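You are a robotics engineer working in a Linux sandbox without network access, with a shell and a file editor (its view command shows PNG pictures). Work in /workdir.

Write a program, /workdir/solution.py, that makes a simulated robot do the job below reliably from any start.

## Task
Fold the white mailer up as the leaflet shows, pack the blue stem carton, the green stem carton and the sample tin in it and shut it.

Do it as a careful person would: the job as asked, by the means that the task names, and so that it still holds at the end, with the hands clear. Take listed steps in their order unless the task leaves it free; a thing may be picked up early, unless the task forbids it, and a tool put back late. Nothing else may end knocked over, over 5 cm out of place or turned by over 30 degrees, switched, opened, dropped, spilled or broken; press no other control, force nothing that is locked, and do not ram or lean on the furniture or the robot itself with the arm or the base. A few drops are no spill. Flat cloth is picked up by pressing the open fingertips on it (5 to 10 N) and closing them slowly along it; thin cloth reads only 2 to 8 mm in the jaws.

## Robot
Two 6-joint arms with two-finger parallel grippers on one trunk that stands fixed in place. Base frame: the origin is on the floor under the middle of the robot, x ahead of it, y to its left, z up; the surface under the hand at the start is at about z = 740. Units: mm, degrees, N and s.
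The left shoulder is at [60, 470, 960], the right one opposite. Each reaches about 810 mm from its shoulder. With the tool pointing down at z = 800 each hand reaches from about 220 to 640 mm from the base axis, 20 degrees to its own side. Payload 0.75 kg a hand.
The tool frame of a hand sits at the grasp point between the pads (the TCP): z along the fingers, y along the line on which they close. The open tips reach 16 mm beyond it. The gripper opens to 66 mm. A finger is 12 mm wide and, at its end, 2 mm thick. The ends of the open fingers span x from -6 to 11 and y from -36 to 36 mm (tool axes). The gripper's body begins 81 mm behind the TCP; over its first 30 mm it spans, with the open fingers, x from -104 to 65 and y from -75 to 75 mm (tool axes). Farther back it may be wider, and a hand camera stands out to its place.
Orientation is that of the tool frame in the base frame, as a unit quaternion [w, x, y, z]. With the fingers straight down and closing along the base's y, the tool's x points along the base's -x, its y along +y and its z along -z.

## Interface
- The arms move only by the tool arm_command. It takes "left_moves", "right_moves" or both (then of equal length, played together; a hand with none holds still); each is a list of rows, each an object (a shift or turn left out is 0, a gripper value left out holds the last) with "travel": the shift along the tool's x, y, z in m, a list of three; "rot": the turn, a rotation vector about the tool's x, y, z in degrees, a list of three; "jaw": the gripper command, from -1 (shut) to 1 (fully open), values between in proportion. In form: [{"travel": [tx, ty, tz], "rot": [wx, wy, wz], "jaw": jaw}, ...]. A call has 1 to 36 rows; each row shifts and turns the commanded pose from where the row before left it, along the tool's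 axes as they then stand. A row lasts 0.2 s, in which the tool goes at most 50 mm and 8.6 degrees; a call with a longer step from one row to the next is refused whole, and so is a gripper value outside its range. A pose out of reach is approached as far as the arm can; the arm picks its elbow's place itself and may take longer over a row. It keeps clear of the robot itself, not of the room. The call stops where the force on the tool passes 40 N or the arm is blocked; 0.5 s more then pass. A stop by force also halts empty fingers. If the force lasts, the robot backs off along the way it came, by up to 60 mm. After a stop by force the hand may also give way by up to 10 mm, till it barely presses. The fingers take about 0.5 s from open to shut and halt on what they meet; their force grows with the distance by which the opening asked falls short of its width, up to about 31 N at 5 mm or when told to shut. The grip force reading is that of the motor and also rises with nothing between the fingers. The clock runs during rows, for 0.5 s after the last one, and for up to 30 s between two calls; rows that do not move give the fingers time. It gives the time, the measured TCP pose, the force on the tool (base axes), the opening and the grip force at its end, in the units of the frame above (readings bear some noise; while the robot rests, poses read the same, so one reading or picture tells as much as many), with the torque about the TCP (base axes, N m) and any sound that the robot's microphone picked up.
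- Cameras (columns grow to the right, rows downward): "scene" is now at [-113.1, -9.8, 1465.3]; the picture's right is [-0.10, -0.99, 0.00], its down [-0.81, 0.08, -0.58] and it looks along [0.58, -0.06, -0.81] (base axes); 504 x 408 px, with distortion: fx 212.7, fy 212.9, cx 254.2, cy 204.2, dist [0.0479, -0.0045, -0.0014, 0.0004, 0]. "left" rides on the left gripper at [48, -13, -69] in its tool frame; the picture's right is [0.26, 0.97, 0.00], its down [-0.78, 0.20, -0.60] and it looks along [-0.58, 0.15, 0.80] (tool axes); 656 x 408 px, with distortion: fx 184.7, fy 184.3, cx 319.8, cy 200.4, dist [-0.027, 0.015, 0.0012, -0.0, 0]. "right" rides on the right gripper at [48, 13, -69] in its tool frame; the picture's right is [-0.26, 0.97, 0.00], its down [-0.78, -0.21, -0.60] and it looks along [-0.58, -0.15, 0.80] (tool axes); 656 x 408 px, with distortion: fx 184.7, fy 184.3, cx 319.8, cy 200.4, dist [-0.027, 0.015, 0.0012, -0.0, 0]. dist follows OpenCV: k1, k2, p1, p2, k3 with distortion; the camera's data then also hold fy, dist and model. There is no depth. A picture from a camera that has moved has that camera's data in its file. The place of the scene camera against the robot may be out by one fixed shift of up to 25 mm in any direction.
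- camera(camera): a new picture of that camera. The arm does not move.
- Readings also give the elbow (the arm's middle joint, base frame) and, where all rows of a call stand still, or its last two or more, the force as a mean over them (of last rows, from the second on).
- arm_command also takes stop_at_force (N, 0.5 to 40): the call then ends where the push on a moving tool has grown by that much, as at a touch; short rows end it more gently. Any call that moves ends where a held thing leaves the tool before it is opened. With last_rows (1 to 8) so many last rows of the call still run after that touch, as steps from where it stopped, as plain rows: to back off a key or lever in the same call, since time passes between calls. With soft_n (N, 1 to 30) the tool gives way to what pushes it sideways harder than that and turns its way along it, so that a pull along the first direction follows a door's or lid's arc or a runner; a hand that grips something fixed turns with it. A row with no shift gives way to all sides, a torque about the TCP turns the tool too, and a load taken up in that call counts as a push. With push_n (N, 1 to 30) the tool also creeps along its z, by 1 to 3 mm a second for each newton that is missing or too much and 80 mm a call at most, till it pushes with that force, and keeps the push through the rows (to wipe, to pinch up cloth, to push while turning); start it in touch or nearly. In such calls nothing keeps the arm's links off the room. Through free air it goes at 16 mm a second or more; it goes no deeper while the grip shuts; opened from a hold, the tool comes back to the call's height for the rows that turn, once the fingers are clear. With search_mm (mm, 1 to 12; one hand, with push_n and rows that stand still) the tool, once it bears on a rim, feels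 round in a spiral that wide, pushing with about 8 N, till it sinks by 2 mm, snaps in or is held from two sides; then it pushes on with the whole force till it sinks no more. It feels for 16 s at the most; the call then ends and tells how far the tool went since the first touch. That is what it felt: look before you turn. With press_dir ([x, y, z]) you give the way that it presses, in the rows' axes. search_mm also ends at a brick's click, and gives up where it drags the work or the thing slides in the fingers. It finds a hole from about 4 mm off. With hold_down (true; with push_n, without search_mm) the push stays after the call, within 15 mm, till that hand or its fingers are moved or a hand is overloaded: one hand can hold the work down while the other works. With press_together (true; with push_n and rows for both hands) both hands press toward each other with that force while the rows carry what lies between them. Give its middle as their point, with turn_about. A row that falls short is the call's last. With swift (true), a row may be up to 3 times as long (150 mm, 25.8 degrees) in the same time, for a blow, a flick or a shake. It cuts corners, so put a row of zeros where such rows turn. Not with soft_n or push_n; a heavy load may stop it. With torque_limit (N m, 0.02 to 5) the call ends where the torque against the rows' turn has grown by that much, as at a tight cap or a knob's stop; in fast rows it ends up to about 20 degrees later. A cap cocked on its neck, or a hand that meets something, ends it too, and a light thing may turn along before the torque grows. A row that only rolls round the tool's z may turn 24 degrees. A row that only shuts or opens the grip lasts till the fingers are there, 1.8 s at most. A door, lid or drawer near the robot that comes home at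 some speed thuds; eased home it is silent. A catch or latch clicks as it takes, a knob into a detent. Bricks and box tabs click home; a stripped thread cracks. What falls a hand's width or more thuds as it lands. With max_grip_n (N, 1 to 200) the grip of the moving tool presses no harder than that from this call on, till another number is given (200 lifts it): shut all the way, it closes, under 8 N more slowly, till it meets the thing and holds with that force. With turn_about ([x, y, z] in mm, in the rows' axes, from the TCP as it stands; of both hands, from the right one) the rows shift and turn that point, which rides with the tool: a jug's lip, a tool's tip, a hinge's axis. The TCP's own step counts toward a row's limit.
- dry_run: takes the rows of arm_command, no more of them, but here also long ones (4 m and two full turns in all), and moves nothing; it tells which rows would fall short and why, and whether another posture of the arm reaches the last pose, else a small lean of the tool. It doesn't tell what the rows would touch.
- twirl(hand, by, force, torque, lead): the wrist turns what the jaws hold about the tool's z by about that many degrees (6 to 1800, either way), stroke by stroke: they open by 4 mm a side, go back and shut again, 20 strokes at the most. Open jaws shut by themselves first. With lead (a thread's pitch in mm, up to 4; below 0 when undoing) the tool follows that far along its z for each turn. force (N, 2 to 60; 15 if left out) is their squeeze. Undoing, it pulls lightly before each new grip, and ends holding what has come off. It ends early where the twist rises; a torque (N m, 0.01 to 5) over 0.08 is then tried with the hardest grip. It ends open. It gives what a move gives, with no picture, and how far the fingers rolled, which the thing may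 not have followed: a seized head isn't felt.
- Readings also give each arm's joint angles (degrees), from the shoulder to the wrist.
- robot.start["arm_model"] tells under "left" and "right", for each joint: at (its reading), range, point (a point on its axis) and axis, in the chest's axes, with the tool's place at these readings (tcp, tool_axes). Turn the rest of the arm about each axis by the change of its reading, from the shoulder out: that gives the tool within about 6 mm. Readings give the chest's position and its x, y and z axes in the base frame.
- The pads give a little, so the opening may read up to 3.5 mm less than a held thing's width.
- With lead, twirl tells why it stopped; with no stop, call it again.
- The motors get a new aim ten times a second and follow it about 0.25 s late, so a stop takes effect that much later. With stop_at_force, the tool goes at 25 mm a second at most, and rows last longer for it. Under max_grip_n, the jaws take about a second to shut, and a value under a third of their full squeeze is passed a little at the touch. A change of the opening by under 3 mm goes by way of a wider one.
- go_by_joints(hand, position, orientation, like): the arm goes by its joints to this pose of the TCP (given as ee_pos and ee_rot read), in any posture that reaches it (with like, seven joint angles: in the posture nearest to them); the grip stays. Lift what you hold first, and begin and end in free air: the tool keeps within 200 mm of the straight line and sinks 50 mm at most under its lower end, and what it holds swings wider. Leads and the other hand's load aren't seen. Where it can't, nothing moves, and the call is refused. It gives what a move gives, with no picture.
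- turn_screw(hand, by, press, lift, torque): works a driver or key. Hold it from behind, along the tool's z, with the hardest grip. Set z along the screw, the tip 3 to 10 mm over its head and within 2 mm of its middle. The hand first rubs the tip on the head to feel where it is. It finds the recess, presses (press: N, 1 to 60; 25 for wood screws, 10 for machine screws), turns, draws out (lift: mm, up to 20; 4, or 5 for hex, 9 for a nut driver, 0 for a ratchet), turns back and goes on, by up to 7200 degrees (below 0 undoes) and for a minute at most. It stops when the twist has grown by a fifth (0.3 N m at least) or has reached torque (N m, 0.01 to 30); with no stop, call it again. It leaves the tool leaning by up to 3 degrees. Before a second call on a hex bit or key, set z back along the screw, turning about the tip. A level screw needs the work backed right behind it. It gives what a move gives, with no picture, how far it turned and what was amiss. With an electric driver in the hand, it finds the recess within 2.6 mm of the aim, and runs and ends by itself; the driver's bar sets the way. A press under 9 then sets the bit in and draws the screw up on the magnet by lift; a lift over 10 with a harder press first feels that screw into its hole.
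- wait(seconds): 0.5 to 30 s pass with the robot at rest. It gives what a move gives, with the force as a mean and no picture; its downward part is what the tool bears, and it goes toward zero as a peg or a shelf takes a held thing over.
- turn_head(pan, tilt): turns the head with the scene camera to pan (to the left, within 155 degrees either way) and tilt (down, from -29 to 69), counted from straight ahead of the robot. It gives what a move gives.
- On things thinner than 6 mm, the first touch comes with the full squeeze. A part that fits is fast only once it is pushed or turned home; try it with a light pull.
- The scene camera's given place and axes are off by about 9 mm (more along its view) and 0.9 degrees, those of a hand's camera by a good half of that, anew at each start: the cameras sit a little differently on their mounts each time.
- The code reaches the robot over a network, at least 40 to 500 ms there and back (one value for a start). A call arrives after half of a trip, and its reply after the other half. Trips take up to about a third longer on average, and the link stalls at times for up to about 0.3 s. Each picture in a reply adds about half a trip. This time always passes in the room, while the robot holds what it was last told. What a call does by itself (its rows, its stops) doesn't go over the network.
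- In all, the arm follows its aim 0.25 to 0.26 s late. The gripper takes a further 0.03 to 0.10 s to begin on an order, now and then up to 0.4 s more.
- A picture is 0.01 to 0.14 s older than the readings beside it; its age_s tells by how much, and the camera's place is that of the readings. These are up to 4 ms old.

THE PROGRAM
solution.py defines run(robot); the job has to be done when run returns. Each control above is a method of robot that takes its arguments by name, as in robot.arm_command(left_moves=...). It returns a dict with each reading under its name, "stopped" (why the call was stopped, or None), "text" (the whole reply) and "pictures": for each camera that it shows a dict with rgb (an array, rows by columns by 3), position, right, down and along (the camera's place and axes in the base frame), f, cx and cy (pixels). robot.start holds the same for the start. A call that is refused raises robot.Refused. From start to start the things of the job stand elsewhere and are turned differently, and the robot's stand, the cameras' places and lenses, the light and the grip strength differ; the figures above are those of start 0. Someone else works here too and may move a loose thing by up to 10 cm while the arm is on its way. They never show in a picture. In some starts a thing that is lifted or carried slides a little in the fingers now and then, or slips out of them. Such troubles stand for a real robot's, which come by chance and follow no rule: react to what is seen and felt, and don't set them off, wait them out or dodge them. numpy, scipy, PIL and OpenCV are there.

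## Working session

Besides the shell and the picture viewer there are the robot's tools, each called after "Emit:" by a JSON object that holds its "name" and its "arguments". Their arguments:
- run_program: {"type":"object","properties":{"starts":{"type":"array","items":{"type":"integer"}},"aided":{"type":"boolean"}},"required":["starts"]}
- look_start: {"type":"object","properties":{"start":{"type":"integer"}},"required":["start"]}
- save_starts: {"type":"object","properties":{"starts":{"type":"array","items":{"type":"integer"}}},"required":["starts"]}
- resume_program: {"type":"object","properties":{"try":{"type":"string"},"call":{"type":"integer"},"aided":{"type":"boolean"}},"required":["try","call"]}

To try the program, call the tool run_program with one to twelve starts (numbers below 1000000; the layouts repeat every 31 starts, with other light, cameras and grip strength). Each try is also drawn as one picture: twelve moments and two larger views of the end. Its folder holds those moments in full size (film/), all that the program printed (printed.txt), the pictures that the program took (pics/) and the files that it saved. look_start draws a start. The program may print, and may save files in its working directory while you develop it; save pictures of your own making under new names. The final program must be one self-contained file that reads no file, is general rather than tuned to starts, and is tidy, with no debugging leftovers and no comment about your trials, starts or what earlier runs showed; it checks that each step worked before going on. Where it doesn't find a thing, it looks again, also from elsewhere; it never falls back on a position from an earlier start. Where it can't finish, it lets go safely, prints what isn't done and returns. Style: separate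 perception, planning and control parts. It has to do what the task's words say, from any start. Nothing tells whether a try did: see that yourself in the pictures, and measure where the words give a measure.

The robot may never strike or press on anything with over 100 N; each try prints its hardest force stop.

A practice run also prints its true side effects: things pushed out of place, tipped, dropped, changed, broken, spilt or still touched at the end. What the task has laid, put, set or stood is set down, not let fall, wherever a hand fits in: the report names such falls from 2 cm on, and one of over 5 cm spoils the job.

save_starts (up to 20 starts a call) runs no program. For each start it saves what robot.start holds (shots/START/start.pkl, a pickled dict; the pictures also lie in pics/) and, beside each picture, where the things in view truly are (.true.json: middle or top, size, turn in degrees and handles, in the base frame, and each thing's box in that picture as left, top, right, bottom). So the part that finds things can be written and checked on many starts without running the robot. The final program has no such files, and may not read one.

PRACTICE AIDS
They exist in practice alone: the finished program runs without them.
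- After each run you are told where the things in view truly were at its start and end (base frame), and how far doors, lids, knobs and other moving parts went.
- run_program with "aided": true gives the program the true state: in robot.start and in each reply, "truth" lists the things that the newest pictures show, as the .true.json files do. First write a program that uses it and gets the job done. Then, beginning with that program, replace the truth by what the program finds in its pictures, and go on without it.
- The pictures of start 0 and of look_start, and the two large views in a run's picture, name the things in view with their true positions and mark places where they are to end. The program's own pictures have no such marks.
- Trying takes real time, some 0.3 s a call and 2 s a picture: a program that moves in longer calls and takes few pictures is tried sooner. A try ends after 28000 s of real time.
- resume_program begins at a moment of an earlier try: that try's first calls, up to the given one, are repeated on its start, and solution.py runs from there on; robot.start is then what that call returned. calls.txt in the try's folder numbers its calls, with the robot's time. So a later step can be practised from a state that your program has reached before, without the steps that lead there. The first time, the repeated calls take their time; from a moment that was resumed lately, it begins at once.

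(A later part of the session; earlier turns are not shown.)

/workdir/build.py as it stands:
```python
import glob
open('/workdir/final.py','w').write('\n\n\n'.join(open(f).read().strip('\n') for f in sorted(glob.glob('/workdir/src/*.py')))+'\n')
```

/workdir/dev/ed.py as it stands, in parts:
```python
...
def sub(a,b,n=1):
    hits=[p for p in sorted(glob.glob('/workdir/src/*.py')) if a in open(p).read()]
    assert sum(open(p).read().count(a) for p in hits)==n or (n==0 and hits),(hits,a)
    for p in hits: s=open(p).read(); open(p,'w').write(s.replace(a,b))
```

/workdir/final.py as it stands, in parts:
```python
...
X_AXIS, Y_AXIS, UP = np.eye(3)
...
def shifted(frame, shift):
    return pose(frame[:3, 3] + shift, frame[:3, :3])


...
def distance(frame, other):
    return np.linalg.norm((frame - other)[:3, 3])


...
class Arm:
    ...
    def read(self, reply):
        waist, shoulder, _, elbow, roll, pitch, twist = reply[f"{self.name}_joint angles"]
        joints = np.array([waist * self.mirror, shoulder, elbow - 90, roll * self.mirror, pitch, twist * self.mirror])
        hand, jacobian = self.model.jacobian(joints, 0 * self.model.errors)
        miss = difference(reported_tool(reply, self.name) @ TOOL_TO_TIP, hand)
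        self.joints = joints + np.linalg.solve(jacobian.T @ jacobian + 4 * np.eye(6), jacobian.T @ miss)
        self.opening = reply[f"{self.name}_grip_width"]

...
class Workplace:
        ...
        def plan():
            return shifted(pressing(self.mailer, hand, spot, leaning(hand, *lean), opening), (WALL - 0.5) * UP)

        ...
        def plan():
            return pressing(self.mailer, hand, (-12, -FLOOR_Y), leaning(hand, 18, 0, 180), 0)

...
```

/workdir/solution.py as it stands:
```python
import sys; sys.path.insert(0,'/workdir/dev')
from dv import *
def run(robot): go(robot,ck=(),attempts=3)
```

```bash
cd /workdir && cat src/60_workplace.py src/57_table.py
```

```text
# ======================================================================
# The job: looking, moving about and holding
# ======================================================================


class Workplace:
    """The robot's hands and cameras, and what it knows of the mailer and the things."""

    def __init__(self, robot):
        self.robot = robot
        self.hands = Hands(robot)
        self.mailer, self.calibrated = None, False
        self.things = things_to_pack()
        self.holds = dict.fromkeys(HANDS)
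        self.scene_step = np.zeros(6)

    # ---- looking

    def view(self, camera, spread=(0.5, 0.15)):
        picture = self.robot.camera(camera=camera)["pictures"][camera]
        if camera == "scene":
            view = View(picture, nudged(reported_camera(picture), self.scene_step), spread)
        else:
            view = View(picture, self.hands[camera].model.camera(self.hands[camera].joints), spread)
        for hand, arm in self.hands.arms.items():
            blocks = arm.model.blocks(arm.joints, arm.opening)
            view.hide(blocks[:4] if hand == camera else blocks)
        return view

    def sight_flat_blank(self):
        for pan, tilt in ((-10, 52), (5, 60), (-25, 45)):
            self.hands.take(self.robot.turn_head(pan=pan, tilt=tilt))
            scene = self.view("scene", (9, 0.9))
            fit = find_flat_blank(scene)
            if fit.agreement > 0.7:
                return scene, fit.mailer
        raise StepFailed("the flat mailer is not to be seen")

    def survey(self, hand, calibration):
        """Look at the blank from all round with one hand's camera; tell how often it was seen well."""
        arm, views, seen = self.hands[hand], [], 0
        for target in survey_poses(arm.model, calibration.mailer):
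            if arm.model.posture(target) is None:
                continue
            self.approach(hand, target, FULL_OPENING)
            views.append(self.view(hand, (10, 6 if seen < 3 else 2)))
            fit = locate_camera(views[-1], calibration.mailer)
            if fit.agreement > 0.85 and fit.found.sum() > 100:
                calibration.add_sighting(hand, arm.joints, fit)
                calibration.solve()
                seen += 1
        calibration.add_mount(hand, *locate_fingers(views, arm.model.camera_mount, arm.opening))
        self.park(hand)
        return seen

    def calibrate(self):
        """Learn the errors of the arms and the cameras from the flat blank."""
        for hand in HANDS:
            self.hands.restart_at(hand, parking_pose(hand))
        for _ in range(3):
            scene, blank = self.sight_flat_blank()
            self.mailer = blank
            calibration = Calibration({hand: self.hands[hand].model for hand in HANDS}, blank)
            seen = [self.survey(hand, calibration) for hand in ("right", "left")]
            if min(seen) >= 6 and distance(self.sight_flat_blank()[1].frame, blank.frame) < 4 and calibration.solve().max() < 2:
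                self.mailer, self.calibrated = calibration.mailer, True
                self.scene_step = difference(locate_camera(scene, self.mailer).cameras[0], scene.reported)
                return
        raise StepFailed("the cameras do not agree on where the mailer lies")

    def look(self, *cameras, expect=None):
        """Bring the mailer's model up to date; `expect` gives the least, likely and greatest angle of changed creases."""
        expect = expect or {}
        guess = self.mailer.changed({name: likely for name, (_, likely, _) in expect.items()})
        ranges = {name: (least, greatest) for name, (least, _, greatest) in expect.items()}
        views = {camera: self.view(camera) for camera in cameras}
        fit = refit_mailer(list(views.values()), guess, ranges)
        if fit.agreement < 0.6:
            views = [views.get(camera) or self.view(camera) for camera in ("scene", *HANDS)]
            fits = [refit_mailer(views, start, ranges) for start in (guess, search_mailer(views[0], guess, ranges))]
            fit = max(fits, key=lambda each: each.agreement)
        if fit.agreement < 0.45:
            raise StepFailed("the mailer does not look as it should")
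        self.mailer = fit.mailer.changed({name: guess[name] for name in CREASES if not fit.confirms(name)})
        return fit

    def inspect(self, hand, expect):
        """See what a hand has done, from a second place too if the first crease named does not show."""
        self.hands.grip(hand, FULL_OPENING)
        if not self.look(hand, "scene", expect=expect).confirms(next(iter(expect))):
            self.approach(hand, viewpoint(self.mailer, hand), FULL_OPENING)
            self.look(*HANDS, "scene", expect=expect)

    def blocks(self, but=None):
        return [thing.block() for thing in self.things if thing is not but and thing.place is not None]

    def spot(self, hand, thing, around, floor):
        """Look for a thing near a point with a hand's camera."""
        place = find_thing(self.view(hand), thing, around - 150, around + 150, floor, 1.0)
        thing.place = thing.place if place is None else place
        return place is not None

    def search(self, thing):
        """Look for a thing all over the table: with the scene camera, then with the hands' cameras."""
        self.park()
        thing.place = find_thing(self.view("scene"), thing, *TABLE_CORNERS, TABLE_Z, 2.0)
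        for x, y in ((self.mailer["x"], self.mailer["y"]), (340, -350), (520, -330), (520, -150), (340, 150), (520, 150)):
            if thing.place is None:
                point = np.array((x, y, TABLE_Z))
                hand = self.nearest_hand(point)
                place = pose(point + 110 * UP, turn(UP * bearing(point - self.hands[hand].model.shoulder)))
                self.approach(hand, grasp_pose(self.hands[hand].model, place), FULL_OPENING)
                self.spot(hand, thing, point, TABLE_Z)
                self.park()
        if thing.place is None:
            raise StepFailed(f"the {thing.name} is not to be seen")

    # ---- moving about

    def nearest_hand(self, point):
        return min(HANDS, key=lambda hand: np.linalg.norm(point - self.hands[hand].model.shoulder))

    def withdraw(self, hand, height):
        here = self.hands[hand].goal_pose
        self.hands.move(hand, shifted(here, 10 * UP), pace=SLOW)
        self.hands.move(hand, shifted(here, max(11, TABLE_Z + height - here[2, 3]) * UP), pace=25)

    def back_off(self, hand, length):
        self.hands.move(hand, backed(self.hands[hand].goal_pose, length))

    def approach(self, hand, target, opening):
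        """Go to a pose in free air, round whatever stands in the way."""
        self.let_go(hand)
        arm, frame = self.hands[hand], self.mailer.frame
        here, aside = arm.goal_pose, SIDE[hand] * frame[:3, 0]
        beside = frame @ pose((SIDE[hand] * 240, -30, 170), leaning(hand, 10, 0, 250))
        shifts = [60 * UP, 80 * aside + 40 * UP, 140 * UP, 170 * aside + 60 * UP]
        detours = [[shifted(here, shift), shifted(target, shift)] for shift in shifts] + [[beside]]
        detours += [[shifted(here, shift), beside] + last for shift in shifts for last in ([], [shifted(target, 70 * UP)])]
        surroundings = Surroundings(arm, self.hands[OTHER[hand]], self.mailer, self.blocks())
        self.hands.swing(hand, surroundings.route(target, opening, detours), opening)

    def line_up(self, hand, plan, height, opening):
        """Go above a pose that `plan` lays out on the mailer, and make sure that the mailer is still there."""
        for _ in range(3):
            target = plan()
            self.approach(hand, shifted(target, height * UP), opening)
            self.look(*[hand] + ["scene"] * (opening < FULL_OPENING))
            if distance(plan(), target) < 8:
                return plan()
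        raise StepFailed("the mailer does not stay in its place")

    def park(self, *hands):
        for hand in hands or sorted(HANDS, key=lambda hand: self.holds[hand] is not None):
            if distance(self.hands[hand].goal_pose, parking_pose(hand)) > 20:
                self.approach(hand, parking_pose(hand), FULL_OPENING)

    # ---- holding the mailer

    def is_holding(self, hand, hold):
        arm = self.hands[hand]
        return self.holds[hand] == hold and distance(arm.pose, arm.goal_pose) < 8 and abs((arm.pose - arm.goal_pose)[2, 3]) < 4.5

    def let_go(self, hand):
        hold, self.holds[hand] = self.holds[hand], None
        if hold == "front wall":
            self.hands.lean_on(hand, np.zeros(3))
            self.hands.close_gently(hand, 24)
            right, back, _ = self.mailer.frame[:3, :3].T
            self.hands.move(hand, nudged(self.hands[hand].goal_pose, np.r_[4 * back + 35 * UP, 16 * right]))
        if hold is not None:
            self.withdraw(hand, 115)

    def hold_down(self, hand, spot, lean, opening=40, height=110, force=18):
        """Press the card on the table with both fingertips."""
        if not self.is_holding(hand, spot):
            target = self.line_up(hand, lambda: pressing(self.mailer, hand, spot, leaning(hand, *lean), opening), height, opening)
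            self.holds[hand] = spot
            self.hands.move(hand, shifted(target, 8 * UP), pace=25)
            self.hands.move(hand, target, pace=3, push=-force * UP)

    def hold_by_side(self, hand, hold=ON_SIDE_WALL):
        """Press the mailer on the table by the top of a finished side wall."""
        for _ in range(3):
            if self.is_holding(hand, hold):
                return
            target = self.line_up(hand, lambda: pressing_side(self.mailer, hand, hold), 40, hold[2])
            self.holds[hand] = hold
            self.hands.move(hand, shifted(target, 7 * UP))
            self.hands.settle(hand)
            self.hands.move(hand, target, pace=2)
            self.hands.lean_on(hand, -3 * SIDE[hand] * self.mailer.frame[:3, 0] - 25 * UP)
        if not self.is_holding(hand, hold):
            raise StepFailed(f"the {hand} hand slips off the side wall")

    def hold_by_front(self, hand):
        """Clamp the front wall and press the floor behind it on the table."""
        if not self.is_holding(hand, "front wall"):
            self.line_up(hand, lambda: astride_front(self.mailer, hand, WALL), 25, 34)
            above, halfway, target = (astride_front(self.mailer, hand, height) for height in (WALL + 8, 38, 0))
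            self.holds[hand] = "front wall"
            self.hands.move(hand, above)
            self.hands.settle(hand, 2, 1)
            self.hands.move(hand, halfway, shifted(target, 6 * UP), pace=8, opening=[30, 20])
            self.hands.settle(hand)
            self.hands.close_gently(hand, 5)
            self.hands.move(hand, target, pace=2)
            self.hands.lean_on(hand, -22 * UP)
            self.hands.grip(hand, 0)
        if not self.is_holding(hand, "front wall"):
            raise StepFailed(f"the {hand} hand did not get down astride the front wall")

    def brace(self, hand):
        """Let the holding hand lean against a push from the other side."""
        arm = self.hands[hand]
        self.hands.move(hand, arm.goal_pose, push=arm.push * UP - 3 * SIDE[hand] * self.mailer.frame[:3, 0])

    # ---- working the card

    def push_round(self, stroke, first, last, pace=4.0):
        angles = angles_between(first, last)
        self.hands.move(stroke.hand, *map(stroke.pose, angles), pace=pace, push=list(map(stroke.force, angles)))

    def ease_off(self, stroke, first, last):
        self.hands.move(stroke.hand, *map(stroke.pose, angles_between(first, last)), pace=6)

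    def crease(self, stroke, lead, farthest, slack):
        """Fold a panel far enough and long enough for it to keep part of the fold."""
        first = self.mailer[stroke.name]
        start = stroke.pose(first + stroke.face * lead)
        self.approach(stroke.hand, backed(start, 65), 0)
        self.hands.move(stroke.hand, start)
        self.push_round(stroke, first, farthest)
        self.hands.rest(SETTING_TIME)
        self.ease_off(stroke, farthest, slack)
        self.back_off(stroke.hand, 80)

    def lift_edge(self, hand, name, spot, angle, press):
        """Carry the free edge of a flat panel upward on the pad of a finger that presses against it."""
        def beside():
            return edge_path(self.mailer, name, spot, rotation, [self.mailer[name]], -3, FULL_OPENING)[0]

        rotation = leaning(hand, 12.4, 0, 270)
        start = self.line_up(hand, beside, 80, FULL_OPENING)
        self.hands.move(hand, shifted(start, 8 * UP), pace=20)
        self.hands.move(hand, start, pace=2.5, push=-2 * UP)
        opening = FULL_OPENING - 2 * (press + 3)
        self.hands.close_gently(hand, opening)
        angles = angles_between(self.mailer[name] + 5, angle)
        self.hands.move(hand, *edge_path(self.mailer, name, spot, rotation, angles, press, opening), pace=2, push=UP)
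        self.hands.grip(hand, FULL_OPENING)

    # ---- handling the things

    def pick_up(self, thing):
        """Take hold of a thing; give the hand that holds it."""
        for _ in range(5):
            if thing.place is None:
                self.search(thing)
            hand = self.nearest_hand(thing.place[:3, 3])
            arm = self.hands[hand]
            expected = facing_away(thing, arm.model.shoulder, self.blocks(thing))
            self.approach(hand, shifted(grasp_pose(arm.model, expected), 90 * UP), FULL_OPENING)
            if not self.spot(hand, thing, expected[:3, 3], expected[2, 3]):
                thing.place = None
            elif distance(thing.place, expected) < 25:
                thing.place = facing_away(thing, arm.model.shoulder, self.blocks(thing))
                grasp = grasp_pose(arm.model, thing.place)
                self.hands.move(hand, shifted(grasp, (thing.height + 8) * UP), opening=thing.width + 22)
                self.hands.settle(hand, 2)
                self.hands.move(hand, grasp, pace=SLOW)
                if distance(arm.pose, grasp) < 7:
                    self.hands.settle(hand, 1.5, 1)
                    self.hands.grip(hand, 0, max_grip_n=15)
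                    if self.has_hold_of(hand, thing):
                        return hand
                self.release(hand, thing.width + 22)
        raise StepFailed(f"the {thing.name} could not be picked up")

    def has_hold_of(self, hand, thing):
        return abs(self.hands[hand].opening - thing.width) < 5

    def release(self, hand, opening):
        self.hands.grip(hand, opening, max_grip_n=200)
        self.withdraw(hand, 100)

    def carry(self, hand, thing, plan, opening):
        """Carry the held thing to the place that `plan` gives, set it down and see where it lies."""
        model = self.hands[hand].model
        grip = inverse(thing.place) @ grasp_pose(model, thing.place)
        planned = plan()
        place = handier_way_round(model, thing.place, planned, grip)
        path, thing.place = carrying_path(self.mailer, hand, thing.place, place), None
        for part in (path[:1], path[1:4], path[4:]):
            if part and self.has_hold_of(hand, thing):
                self.hands.move(hand, *[each @ grip for each in part], pace=16)
        if not self.has_hold_of(hand, thing):
            self.release(hand, FULL_OPENING)
            return
        self.look("scene")
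        if distance(plan(), planned) > 4:
            above, place = [plan() @ inverse(planned) @ each for each in (path[-1], place)]
            self.hands.move(hand, above @ grip)
        self.hands.settle(hand, 1.5, 2)
        self.hands.move(hand, shifted(place @ grip, 7 * UP), pace=10)
        self.hands.move(hand, shifted(place @ grip, -2 * UP), pace=2.5, push=-UP)
        self.release(hand, opening)
        self.hands.grip(hand, FULL_OPENING)
        self.spot(hand, thing, place[:3, 3], place[2, 3])
# ======================================================================
# Planning: where the blank and the things go
# ======================================================================

HOME = {"x": 383.0, "y": -10.0, "yaw": -91.0}  # where both hands reach all of the blank
EXACT, NEAR, WORKABLE = (6, 1.5), (10, 2.5), (22, 5)  # shifts and turns by which the mailer may be off it
HANDS_ROOM = (295.0, 135.0)  # half the size of the space that the hands need beside it
GRASP_HEIGHT, GRASP_LEAN = 5.0, 12.0


def gap_to_blank(mailer, block):
    points = apply(inverse(mailer.frame), filled(block, 5))
    return min(panel.outside_by(points).min() for panel in PANELS.values())


def ways_home(mailer):
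    """Sequences of places that lead the blank home: turning as it shifts, earlier, or later."""
    def place(shift, twist):
        shares = {"x": max(shift, twist), "y": shift, "yaw": twist}
        return mailer.changed({name: mailer[name] + share * (HOME[name] - mailer[name]) for name, share in shares.items()})

    return [[place(np.clip(share - bow * share * (1 - share), 0, 1), np.clip(share + bow * share * (1 - share), 0, 1))
             for share in np.linspace(0, 1, 9)] for bow in (0, 0.7, -0.7, 1.5, -1.5)]


def next_slide(mailer, blocks):
    """The place to slide the blank toward next; it is chosen too far, since the blank lags behind the fingers."""
    way = max(ways_home(mailer), key=lambda way: min([25] + [gap_to_blank(place, block) for place in way[2:] for block in blocks]))
    near = [place for place in way[2:] if distance(place.frame, mailer.frame) < 70 and abs(place["yaw"] - mailer["yaw"]) < 16]
    goal = near[-1] if near else way[1]
    return mailer.changed({name: mailer[name] + 1.12 * (goal[name] - mailer[name]) for name in HOME})


def sliding_pose(mailer, hand, shoulder):
    """Pose and opening of a hand with its fingertips on its own side of the mailer, flat or locked."""
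    if mailer[f"{hand} outer"] > 80:
        hold = BESIDE_LID if mailer[f"{hand} wing"] > 60 else BEFORE_WING
        return pressing_side(mailer, hand, hold), hold[2]
    if max(mailer[name] for name in CREASES) > 8:
        return pressing(mailer, hand, (185, 0), leaning(hand, 15, 0, 270), 0), 0
    spots = apply(mailer.frame, np.multiply([(150, 0, 3), (120, 30, 3), (60, 90, 3)], (SIDE[hand], 1, 1)))
    spot = max(spots, key=lambda spot: min(spot[0], STAND_X + 105))
    outward = (spot - shoulder) * (1, 1, 0)
    return pose(spot, attitude(np.interp(np.linalg.norm(outward), (330, 480), (0.1, 0.33)) * unit(outward) - UP, -outward)), 30


def is_in_the_way(mailer, block):
    x, y, _ = np.abs(apply(inverse(Mailer(HOME).frame), filled(block, 5))).T
    return (((x < HANDS_ROOM[0]) & (y < HANDS_ROOM[1] - 20 * (block[0, 1] > 0))).any()
            or min(gap_to_blank(place, block) for place in ways_home(mailer)[0][(8 if block[0, 1] > 0 else 2):]) < 20)


def waiting_place(mailer, thing, blocks):
    """A place out of the way: on the narrow left end of the table beside the lid, else the nearest free one."""
    if thing.place[1, 3] > HOME["y"]:
        return pose((HOME["x"] + 178, HOME["y"] + 180, TABLE_Z))
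    places = [pose(point, thing.place[:3, :3]) for point in cuboid(range(300, 600, 20), range(-480, -310, 20), [TABLE_Z])]
    for place in sorted(places, key=lambda place: distance(place, thing.place)):
        if (not is_in_the_way(mailer, thing.block(shifted(place, 20 * Y_AXIS)))
                and all(cdist(filled(thing.block(place), 4), filled(block, 4)).min() > 40 for block in blocks)):
            return place
    raise StepFailed(f"there is no room for the {thing.name}")


def grasp_pose(model, place):
    """The hand's pose that holds a thing across its width, leaning toward one of its ends."""
    return max((place @ pose(GRASP_HEIGHT * UP, turn(Y_AXIS * lean) @ attitude(-UP, -X_AXIS))
                for lean in (-GRASP_LEAN, GRASP_LEAN)), key=lambda grasp: min(20, model.ease(grasp)))


def handier_way_round(model, start, place, grip):
    """A place as it is or turned end for end, whichever the hand that holds the thing gets to more easily."""
    return max((place, place @ pose(rotation=turn(UP * 180))),
               key=lambda end: min(25, model.ease(end @ grip)) - abs(difference(end, start)[5]) / 20)


def facing_away(thing, shoulder, blocks):
    """The thing's place with x away from a shoulder; a round thing's is turned to keep the fingers off the others."""
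    outward = (thing.place[:3, 3] - shoulder) * (1, 1, 0)
    if thing.colour is not None:
        return thing.place @ pose(rotation=turn(UP * 180 * (thing.place[:3, 0] @ outward < 0)))
    places = [pose(thing.place[:3, 3], turn(UP * (bearing(outward) + angle))) for angle in (0, 25, -25, 50, -50, 75, -75)]
    fingers = cuboid([0], (-40, 40), [0])
    return max(places, key=lambda place: min([25] + [cdist(apply(place, fingers), filled(block, 8)).min() for block in blocks]))


def carrying_path(mailer, hand, start, end):
    """Places of a thing on its way: low over the table, round the lid's wing, and over the side wall where that stands."""
    def beside(x, y, z, like):
        return pose(apply(mailer.frame, (SIDE[hand] * x, y, z)), like[:3, :3])

    low, high = 30, WALL + 15
    if mailer[f"{hand} outer"] < 45:
        return [shifted(start, low * UP), shifted(end, low * UP)]
    x, y, _ = (inverse(mailer.frame) @ start)[:3, 3] * (SIDE[hand], 1, 1)
    above = shifted(end, (mailer["z"] + high - end[2, 3]) * UP)
    if abs(x) < FLOOR_X:
        return [beside(x, y, high, start), above]
    return [beside(x, y, low, start), beside(max(x, 200), y, low, start), beside(200, 0, low, start),
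            beside(175, 0, low, end), beside(160, 0, high, end), above]


def nudging(mailer, hand, point):
    """A hand's pose in the mailer with the ridge on the back of its shut fingers at a point."""
    return mailer.frame @ pose(point - 4 * SIDE[hand] * X_AXIS, turn(X_AXIS * 8) @ leaning(hand, GRASP_LEAN, 0, 0))


def lies_clear_inside(mailer, thing):
    """Whether a thing lies in the mailer and leaves room for the wings and the tuck flap."""
    x, y, _ = apply(inverse(mailer.frame), thing.block()).T
    return np.abs(x).max() < LID_X - 6 and -FLOOR_Y + 16 < y.min() and y.max() < FLOOR_Y + 5
```

```bash
cd /workdir && ls runs | tail -40 | tr '\n' ' '; echo; grep -l "ALL DONE" runs/*/out.txt | tr '\n' ' '; cat s; cat dev/ed.py
```

```text
039_start14 040_start14 041_start14 042_start14 043_start14 044_start14 045_start14 046_start14 047_start14 048_start14 049_start14 050_start14 051_start14 052_start14 053_start14 054_start14 055_start14 056_start14 057_start31 057_start33 057_start35 057_start47 058_start31 059_start31 060_start31 061_start31 062_start31 063_start31 064_start32 064_start34 064_start36 064_start37 064_start38 064_start39 065_start32 065_start37 065_start38 065_start40 065_start41 065_start42 
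runs/062_start31/out.txt runs/064_start36/out.txt runs/065_start32/out.txt runs/065_start37/out.txt runs/065_start38/out.txt runs/065_start40/out.txt runs/065_start41/out.txt runs/065_start42/out.txt #!/bin/bash
# s RUN: compact step summary
for d in /workdir/runs/${1}_*; do echo "== ${d##*/}"; grep -v "look\|spot\|far -\|click" $d/out.txt | sed -E 's/ t[0-9]+ real[0-9]*//; s/the //g; s/stopped in row [0-9]+ //; s/: force on tool.*/ 40N/; s/: held thing.*/ held/; s/Trouble while trying to [^:]*/TROUBLE/; s/ (stem carton|wall|ear in|flap)//g; s/^# //; s/right/R/g; s/left/L/g; s/fold //; s/sample //' | grep -v "put green aside\|put tin aside\|find mailer" | cut -c1-130 | tr '\n' '|' ; echo; done; date +%T
import glob
def sub(a,b,n=1):
    hits=[p for p in sorted(glob.glob('/workdir/src/*.py')) if a in open(p).read()]
    assert sum(open(p).read().count(a) for p in hits)==n or (n==0 and hits),(hits,a)
    for p in hits: s=open(p).read(); open(p,'w').write(s.replace(a,b))
```

```bash
cd /workdir && cat src/50_plan.py src/55_folds.py
```

```text
# ======================================================================
# Planning
# ======================================================================


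def attitude(along, camera_side):
    """The hand's rotation with the fingers along one direction and its camera toward another."""
    z = unit(along)
    y = unit(np.cross(z, camera_side))
    return np.c_[np.cross(y, z), y, z]


def parking_pose(hand):
    return pose((330, -SIDE[hand] * 400, TABLE_Z + 240), attitude(-UP, -X_AXIS))


def gap_to_stand(points):
    return np.maximum(points[:, 0] - STAND_X, points[:, 2] - STAND_Z).min()


def survey_poses(model, mailer, count=9):
    """Poses from which a hand's camera sees the flat blank, chosen to reveal the arm's errors."""
    middle = apply(mailer.frame, (0, 40, 0))
    outward = unit((middle - model.shoulder) * (1, 1, 0))
    sideways = np.cross(UP, outward)
    random = np.random.default_rng(0)
    options = []
    for _ in range(3000):
        lean, sway, twist, ahead, aside, height = random.uniform((-.4, -.8, -170, -130, -130, 70),
                                                                 (1.1, .8, 170, 100, 130, 160))
        rotation = attitude(lean * outward + sway * sideways - UP, -outward) @ turn(UP * twist)
        target = pose(middle + ahead * outward + aside * sideways + height * UP, rotation)
        camera = target @ model.camera_mount
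        sight = camera[:3, :3] @ unit((0, -0.25, 1))
        if sight[2] > -0.7 or sight @ unit(middle - camera[:3, 3]) < 0.93:
            continue
        joints = model.posture(target)
        if (joints is not None and model.margin(joints) > 8 and joints[4] > 20 and joints[2] > -58
                and gap_to_stand(apply(target, hand_shape(FULL_OPENING)[0])) > 55):
            effects = [difference(model.camera(joints, errors), camera)
                       for errors in model.errors + np.diag(ArmModel.ERROR_SPREAD) * 0.1]
            options.append((target, joints, np.array(effects) * 10 / np.repeat((0.5, 0.15), 3)))
        if len(options) == 80:
            break
    information, chosen = np.eye(len(ArmModel.ERROR_SPREAD)), []
    for _ in range(min(count, len(options))):
        gains = [np.linalg.slogdet(information + effects @ effects.T)[1] for _, _, effects in options]
        chosen.append(options.pop(int(np.argmax(gains))))
        information = information + chosen[-1][2] @ chosen[-1][2].T
    return [target for target, joints, _ in sorted(chosen, key=lambda option: option[1][5])]


def for_hand(hand, frame):
    """A pose in the mailer's frame that was laid out for the right hand, for either hand."""
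    return frame if hand == "right" else np.diag((-1.0, 1, 1, 1)) @ frame @ np.diag((1.0, -1, 1, 1))


def stance(hand, along, camera_side):
    """A hand's rotation in the mailer's frame, given as for the right hand."""
    return for_hand(hand, pose(rotation=attitude(along, camera_side)))[:3, :3]


@functools.cache
def finger_points(opening):
    """Points along the edges of both fingers, in the hand's frame."""
    return np.concatenate([filled(block, 20) for block in finger_blocks(opening)])


def touching(mailer, name, spot, rotation, face=-1, opening=0.0):
    """The hand's pose with the shut fingers, or one open one, against a panel's outer (-1) or inner face."""
    panel_frame = mailer.panel_frames()[name]
    rotation, normal = mailer.frame[:3, :3] @ rotation, panel_frame[:3, 2] * face
    hand = fingertip_at(apply(panel_frame, (*spot, 0)), rotation, opening, normal)
    points = finger_points(opening)
    points = apply(inverse(panel_frame) @ hand, points[points[:, 1] * (rotation[:, 1] @ normal) * opening >= 0])
    depth = (-face * points[PANELS[name].outside_by(points) < 0, 2]).max()
    return shifted(hand, normal * (depth + HALF_THICK))


def folding_force(mailer, crease, name, spot):
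    """The force at a spot of a panel that bends a crease on."""
    frames, hinge = mailer.panel_frames(), PANELS[crease]
    way = np.cross(frames[crease][:3, :3] @ hinge.axis, apply(frames[name], (*spot, 0)) - apply(frames[crease], hinge.pivot))
    return way / (way @ way) * CREASE_STRENGTH * np.ptp(hinge.outline @ hinge.axis[:2])


def angles_between(first, last, step=5.0):
    return np.linspace(first, last, int(abs(last - first) / step) + 2)


def edge_path(mailer, name, spot, rotation, angles, press, opening):
    """Poses in which the pad of the outer finger carries a panel's free edge along its arc."""
    outward = np.cross(UP, PANELS[name].axis)
    corner = np.array([-4.9 * np.clip(30 * rotation[2, 0], -1, 1), np.sign(rotation[:, 1] @ outward) * opening / 2, 0])
    rotation = mailer.frame[:3, :3] @ rotation
    edge = np.r_[spot, -HALF_THICK]
    corner[2] = np.clip(apply(mailer.panel_frames()[name], edge)[2] - TABLE_Z, 0, 12) / rotation[2, 2]
    frames = [mailer.changed({name: angle}).panel_frames()[name] for angle in angles]
    return [pose(apply(frame, edge - press * outward) - rotation @ corner, rotation) for frame in frames]


def fingertip_at(point, rotation, opening, toward):
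    """The hand's pose that puts the inner edge of the fingertip lying toward a direction at a point."""
    return pose(point - rotation[:, 1] * np.sign(rotation[:, 1] @ toward) * opening / 2, rotation)


def leaning(hand, tilt, toward=0.0, camera=180.0):
    """A hand's rotation in the mailer's frame; headings are given as for the right hand."""
    rotation = turn(np.cross(UP, heading(toward)) * tilt) @ attitude(-UP, heading(camera))
    return for_hand(hand, pose(rotation=rotation))[:3, :3]


def pressing(mailer, hand, spot, rotation, opening):
    """The hand's pose with its fingertips on the flat card; the spot is given as for the right hand."""
    lowest = (finger_points(opening) @ rotation[2]).min()
    return mailer.frame @ pose((SIDE[hand] * spot[0], spot[1], HALF_THICK - lowest), rotation)


@functools.cache
def panel_points(name):
    panel = PANELS[name]
    low, high = panel.outline.min(0) + 3, panel.outline.max(0)
    grid = cuboid(np.arange(low[0], high[0], 8), np.arange(low[1], high[1], 8), [0])
    return np.r_[grid[panel.outside_by(grid) < 0], outline_samples(panel.outline, 5)[0]]


@functools.cache
def hand_shape(opening):
    """Corners of a hand's blocks, their bounding planes, and where each block's planes begin."""
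    blocks = finger_blocks(opening) + HAND_BODY
    planes = [np.unique(ConvexHull(block).equations.round(5), axis=0) for block in blocks]
    return (np.concatenate([filled(block, 3) for block in blocks]), np.concatenate(planes),
            np.cumsum([0] + [len(part) for part in planes[:-1]]))


class Surroundings:
    """What one hand has to keep clear of on its way: the mailer, the things, the other arm, table and stand."""

    def __init__(self, arm, other, mailer, things):
        self.arm = arm
        card = [apply(frame, panel_points(name)) for name, frame in mailer.panel_frames().items()]
        blocks = other.model.blocks(other.joints, other.opening) + list(things)
        self.points = np.concatenate(card + [filled(block, 4) for block in blocks])

    def clearance(self, joints, opening):
        corners, planes, starts = hand_shape(round(opening))
        hand, pivots, _ = self.arm.model.chain(joints)
        gaps = np.maximum.reduceat(planes[:, :3] @ apply(inverse(hand), self.points).T + planes[:, 3:], starts)
        corners = apply(hand, corners)
        forearm, offsets = pivots[4] - pivots[2], self.points - pivots[2]
        offsets -= np.outer(np.clip(offsets @ forearm / (forearm @ forearm), 0, 1), forearm)
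        return min(gaps.min(), corners[:, 2].min() - TABLE_Z, gap_to_stand(corners) - 15,
                   np.linalg.norm(offsets, axis=1).min() - 40)

    def shortfall(self, route, opening):
        """By how much a route through the given postures comes too close; next to its ends it may come closer."""
        path = self.arm.model.joint_path(route, 12.0, 3.0)
        gaps = np.array([self.clearance(joints, opening) for joints in path])
        steps = np.arange(len(path))
        return (np.minimum(np.minimum(gaps[0] + steps, gaps[-1] + steps[::-1]) - 3, 25) - gaps).max()

    def route(self, target, opening, detours):
        """Postures that lead to a pose: straight, or by the first detour that keeps clear."""
        model, best = self.arm.model, None
        for detour in [[]] + detours:
            route = [self.arm.goal] + [model.posture(place) for place in detour + [target]]
            if all(joints is not None for joints in route):
                shortfall = self.shortfall(route, opening)
                if best is None or shortfall < best[0]:
                    best = shortfall, route
                if shortfall <= 2:
                    break
        if best is None:
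            raise StepFailed(f"the {self.arm.name} hand cannot reach that far")
        return best[1]
# ======================================================================
# Planning: the folds
# ======================================================================
# Spots, leans and headings are given as for the right hand.

WAY = {"front": -1, "back": 1}


class Stroke:
    """The way of shut fingers that push a panel round its crease.

    Tables give, against the panel's angle, the spot that is touched, the hand's lean, the
    share of the folding force that the arm aims ahead for, and how other creases give way.
    """

    def __init__(self, mailer, hand, name, spots, leans, effort, giving=(), face=-1):
        self.mailer, self.hand, self.name, self.face = mailer, hand, name, face
        self.spots, self.leans, self.effort, self.giving = spots, leans, effort, dict(giving)

    def spot(self, angle):
        return blend(self.spots, angle) * (SIDE[self.hand], 1)

    def state(self, angle):
        return self.mailer.changed({self.name: angle, **{name: blend(table, angle) for name, table in self.giving.items()}})

    def pose(self, angle):
        return touching(self.state(angle), self.name, self.spot(angle), leaning(self.hand, *blend(self.leans, angle)), self.face)

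    def force(self, angle):
        return -self.face * blend(self.effort, angle) * folding_force(self.state(angle), self.name, self.name, self.spot(angle))


def wall_stroke(mailer, wall):
    if wall == "back":
        return Stroke(mailer, "right", wall, {0: (10, 110)}, {0: (22, 20, 180)}, {0: 1})
    return Stroke(mailer, "right", wall, {0: (-42, -108)}, {0: (12, -50, 180)}, {60: 0, 100: 1, 135: 1.2, 150: 1.3})


def ear_stroke(mailer, hand, wall):
    name = f"{hand} {wall} ear"
    leans = {"back": {0: (50, 5, 152), 90: (48, -6, 160), 148: (46, -17, 155)},
             "front": {0: (38, 10, 170), 90: (42, -5, 185), 148: (25, 0, 180)}}[wall]
    giving = {wall: {min(mailer[name], 20): mailer[wall], 40: 93, 90: 89, 148: 80} if mailer[name] < 40 else {0: mailer[wall]}}
    # The fingers climb on a front ear, which keeps its lower edge from jamming on the floor.
    spots = {"back": {0: (123, 80)}, "front": {-15: (124, -69), 70: (123, -82), 110: (123, -80)}}[wall]
    return Stroke(mailer, hand, name, spots, leans, {0: 0, 140: 1.4}, giving)


def wing_stroke(mailer, hand):
    name = f"{hand} wing"
    sway = {0: 0, 15: 9, 60: 6, 90: 0, 140: -7} if mailer[name] < 30 else {mailer[name]: 0, 140: -7}
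    return Stroke(mailer, hand, name, {0: (118, 160)}, {0: (55, 28, 180), 90: (55, 10, 180), 148: (58, 0, 180)},
                  {0: 0, 40: 1}, {"lid": {angle: mailer["lid"] + by for angle, by in sway.items()}})


def lid_back_stroke(mailer, hand):
    return Stroke(mailer, hand, "lid", {0: (55, 200)}, {-65: (36, -60, 300), 0: (42, -90, 320)}, {-15: 1, 0: 0}, face=1)


def lid_down_stroke(mailer, hand):
    return Stroke(mailer, hand, "lid", {0: (26, 210)}, {0: (62, 19, 270), 60: (25, 10, 270)}, {0: 0, 10: 1})


def wall_angle(mailer, wall, hand_pose):
    """The angle at which a wall stands when the fingertips bear on its outer face."""
    _, y, z = (inverse(mailer.frame) @ hand_pose)[:3, 3]
    return bearing((WAY[wall] * y - FLOOR_Y, z)) + 2.7


def viewpoint(mailer, hand):
    """A hand's pose from which its camera sees the walls or, once the tuck flap is creased, the lid."""
    if mailer["tuck"] > 40:
        return mailer.frame @ pose((SIDE[hand] * 180, -55, 145), leaning(hand, 60, 14, 180))
    height = 110 if not 40 < mailer[f"{hand} outer"] < 80 else 150
    return mailer.frame @ pose((SIDE[hand] * 190, 0, height), leaning(hand, 35, 0, 180))


WEDGE_STANCE = attitude((-1.45, 0, -1), -Y_AXIS)
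WEDGE_Y = {"front": -109, "back": 103}


def wedging(mailer, x, y, z):
    """The right hand's pose with the tip of its lower finger at a point, ready to slide under the card."""
    return mailer.frame @ fingertip_at(np.array((x, y, z), float), WEDGE_STANCE, FULL_OPENING, -UP)


def prying(mailer, wall, angle, x):
    """The right hand's pose with its lower finger behind a rising wall."""
    rotation = turn(X_AXIS * WAY[wall] * 0.6 * max(0, angle - 15)) @ WEDGE_STANCE
    return touching(mailer.changed({wall: angle}), wall, (x, WEDGE_Y[wall]), rotation, opening=FULL_OPENING)


def laying_back_wall(mailer):
    """Poses that hook the right hand behind the lid and lay it over with the back wall, and their pushes."""
    def hook(back, gap=13):
        frame = mailer.changed({"back": back, "lid": mailer["lid"] + (back - first) / 5}).panel_frames()["tuck"]
        rotation = mailer.frame[:3, :3] @ leaning("right", *blend({40: (58, HOME["yaw"] - mailer["yaw"] - 26), 90: (32, 0)}, back))
        return pose(apply(frame, (48, 279.2, -HALF_THICK)) + 36 * rotation[:, 2] + gap * mailer.frame[:3, 1], rotation)

    first = mailer["back"]
    path = [hook(first, 26)] + [hook(back) for back in angles_between(first, max(first, 90), 15)]
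    path += [touching(mailer.changed({"back": back, "lid": lid}), name, (10, y), leaning("right", 22, 20))
             for back, lid, name, y in ((115, 8, "tuck", 234), (124, 8, "lid", 204), (134, 6, "lid", 164),
                                        (141, 3, "lid", 129), (143, 0, "back", 110))]
    return path, np.outer([0] * (len(path) - 4) + [1, 2, 4, 6], -UP)


def righting(mailer, hand, wall, angle, gap=0.0):
    """A hand's pose with its fingertips behind a wall that leans outward, or behind the lid on it."""
    name, spot, lean = {"front": ("front", (55, -110, -5.5), (30, 0, 180)), "back": ("lid", (62, 215, -9.5), (42, 10, 180))}[wall]
    point = apply(mailer.changed({wall: angle}).panel_frames()[name], np.multiply(spot, (SIDE[hand], 1, 1)) - gap * UP)
    return pose(point, mailer.frame[:3, :3] @ leaning(hand, *lean))


def with_side(mailer, hand, outer, hem):
    return mailer.changed({f"{hand} outer": outer, f"{hand} top": hem / 2, f"{hand} inner": hem / 2})


def rolling(mailer, hand, outer, hem):
    """Pose and opening with one fingertip on the inner wall and the other behind the outer wall."""
    frame = inverse(mailer.frame) @ with_side(mailer, hand, outer, hem).panel_frames()[f"{hand} inner"]
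    tip = apply(frame, (SIDE[hand] * 204, -7, -HALF_THICK - np.interp(hem, (0, 90), (2, 1))))
    tilt = np.interp(hem, (100, 170), (22, 0))
    span = (FLOOR_X + HALF_THICK + WALL * np.cos(outer * RAD) - abs(tip[0])) / np.cos(tilt * RAD)
    opening = FULL_OPENING if hem < 90 else min(FULL_OPENING, span)
    rotation = turn(X_AXIS * 11) @ leaning(hand, tilt, 0, np.interp(outer, (45, 90), (65, 90)))
    return mailer.frame @ fingertip_at(tip, rotation, opening, -SIDE[hand] * X_AXIS), opening


def rolling_force(mailer, hand, hem):
    inner = f"{hand} inner"
    return folding_force(with_side(mailer, hand, 90, hem), inner, inner, (SIDE[hand] * 204, 0)) * (1 if hem <= 90 else UP)


def hooking_side(mailer, hand, outer, gap):
    """A hand's pose with its inner finger outside the free edge of a side that stands half up."""
    outward = SIDE[hand] * mailer.frame[:3, 0]
    edge = apply(mailer.changed({f"{hand} outer": outer}).panel_frames()[f"{hand} inner"], (SIDE[hand] * 220, 0, -HALF_THICK))
    rotation = rolling(mailer, hand, outer, 0)[0][:3, :3] @ turn(SIDE[hand] * UP * np.interp(outer, (30, 60), (15, 0)))
    return fingertip_at(edge + gap * outward - 22 * UP, rotation, FULL_OPENING, -outward)


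def clamping_side(mailer, hand, x, tilt):
    """A hand's pose with its fingertips low down on both faces of a rolled side wall."""
    return mailer.frame @ pose((SIDE[hand] * x, -7, 6), turn(X_AXIS * 11) @ leaning(hand, tilt, 0, 90))


# Spot, lean and opening of a hand on top of a finished side wall.
ON_SIDE_WALL = (81.5, -18), (28, 0, 180), 48
BEFORE_WING = (81, -24), (36, 5, 180), 36
BESIDE_LID = (84, 0), (42, 0, 270), 0


def pressing_side(mailer, hand, hold):
    spot, lean, opening = hold
    return shifted(pressing(mailer, hand, spot, leaning(hand, *lean), opening), (WALL - 0.5) * UP)


def astride_front(mailer, hand, height):
    """A hand's pose with its fingertips on both sides of the front wall; higher up it leans away from the lid."""
    rotation = turn(X_AXIS * min(16, 0.45 * height)) @ leaning(hand, 18, 0, 180)
    y = -FLOOR_Y - height * np.cos(mailer["front"] * RAD) + min(3, height / 10)
    return shifted(pressing(mailer, hand, (-12, y), rotation, 0), height * UP)


def pinching_tuck(mailer, hand, lid, tuck, depth=30):
    """A hand's pose with the tuck flap between its fingers, which reach in from the side."""
    frame = mailer.changed({"lid": lid, "tuck": tuck}).panel_frames()["tuck"]
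    return frame @ pose((SIDE[hand] * (72 - depth), 260, 0), attitude(-SIDE[hand] * X_AXIS, Y_AXIS))


# Angles of the lid and the tuck flap, the finger's depth on the flap, and the hand's tilt.
TUCKING = (50, 95, 34, 14), (51, 108, 34, 16), (52, 117, 34, 18), (58, 115, 33, 20), (63, 111, 30, 22), (68, 106, 25, 22)
LID_PRESS_OPENING = 50.0


def straddling(mailer, hand, lid, tuck, depth, tilt):
    """Pose, opening and push with one fingertip on the lid and the other that far down the tuck flap."""
    state = mailer.changed({"lid": lid, "tuck": tuck})
    frames, spot = state.panel_frames(), (SIDE[hand] * 20, PANELS["tuck"].pivot[1] + depth)
    rotation = mailer.frame[:3, :3] @ leaning(hand, tilt, -90, 180)
    across, normal = mailer.frame[:3, :3] @ turn(X_AXIS * tilt) @ Y_AXIS, frames["lid"][:3, 2]
    tip = apply(frames["tuck"], (*spot, -HALF_THICK))
    opening = (apply(frames["lid"], (0, 200, -HALF_THICK)) - tip) @ normal / (across @ normal)
    push = (0.7 * folding_force(state, "tuck", "tuck", spot)
            + np.clip((lid - 50) / 20, 0, 1) * folding_force(state, "lid", "lid", (0, 175)))
    return pose(tip + across * opening / 2, rotation), opening, push


def pressing_lid(mailer, hand, angle):
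    """A hand's pose with its rear finger on the lid and the other in front of the mailer."""
    y, tilt = blend({72: (190, 18), 80: (203, 14), 86: (205, 10)}, angle)
    return touching(mailer.changed({"lid": angle}), "lid", (SIDE[hand] * 20, y), leaning(hand, tilt, -90, 180),
                    opening=LID_PRESS_OPENING)
```

```bash
cd /workdir/dev && python3 - <<'E'
from ed import sub
sub('''        for _ in range(4):
            far = {hand: (shifted(spot, 45 * UP), opening) for hand, (spot, opening) in plan().items()
                   if distance(hands[hand].goal_pose, shifted(spot, 45 * UP)) > 35}''','''        for stroke in range(4):
            far = {hand: (shifted(spot, 45 * UP), opening) for hand, (spot, opening) in plan().items()
                   if stroke == 0 or distance(hands[hand].goal_pose, shifted(spot, 45 * UP)) > 35}''')
E
cd .. && cp solution.py dev/stub.py && python3 build.py && cp final.py solution.py && python3 -c "import ast;ast.parse(open('solution.py').read())"
```

```text
(no output)
```

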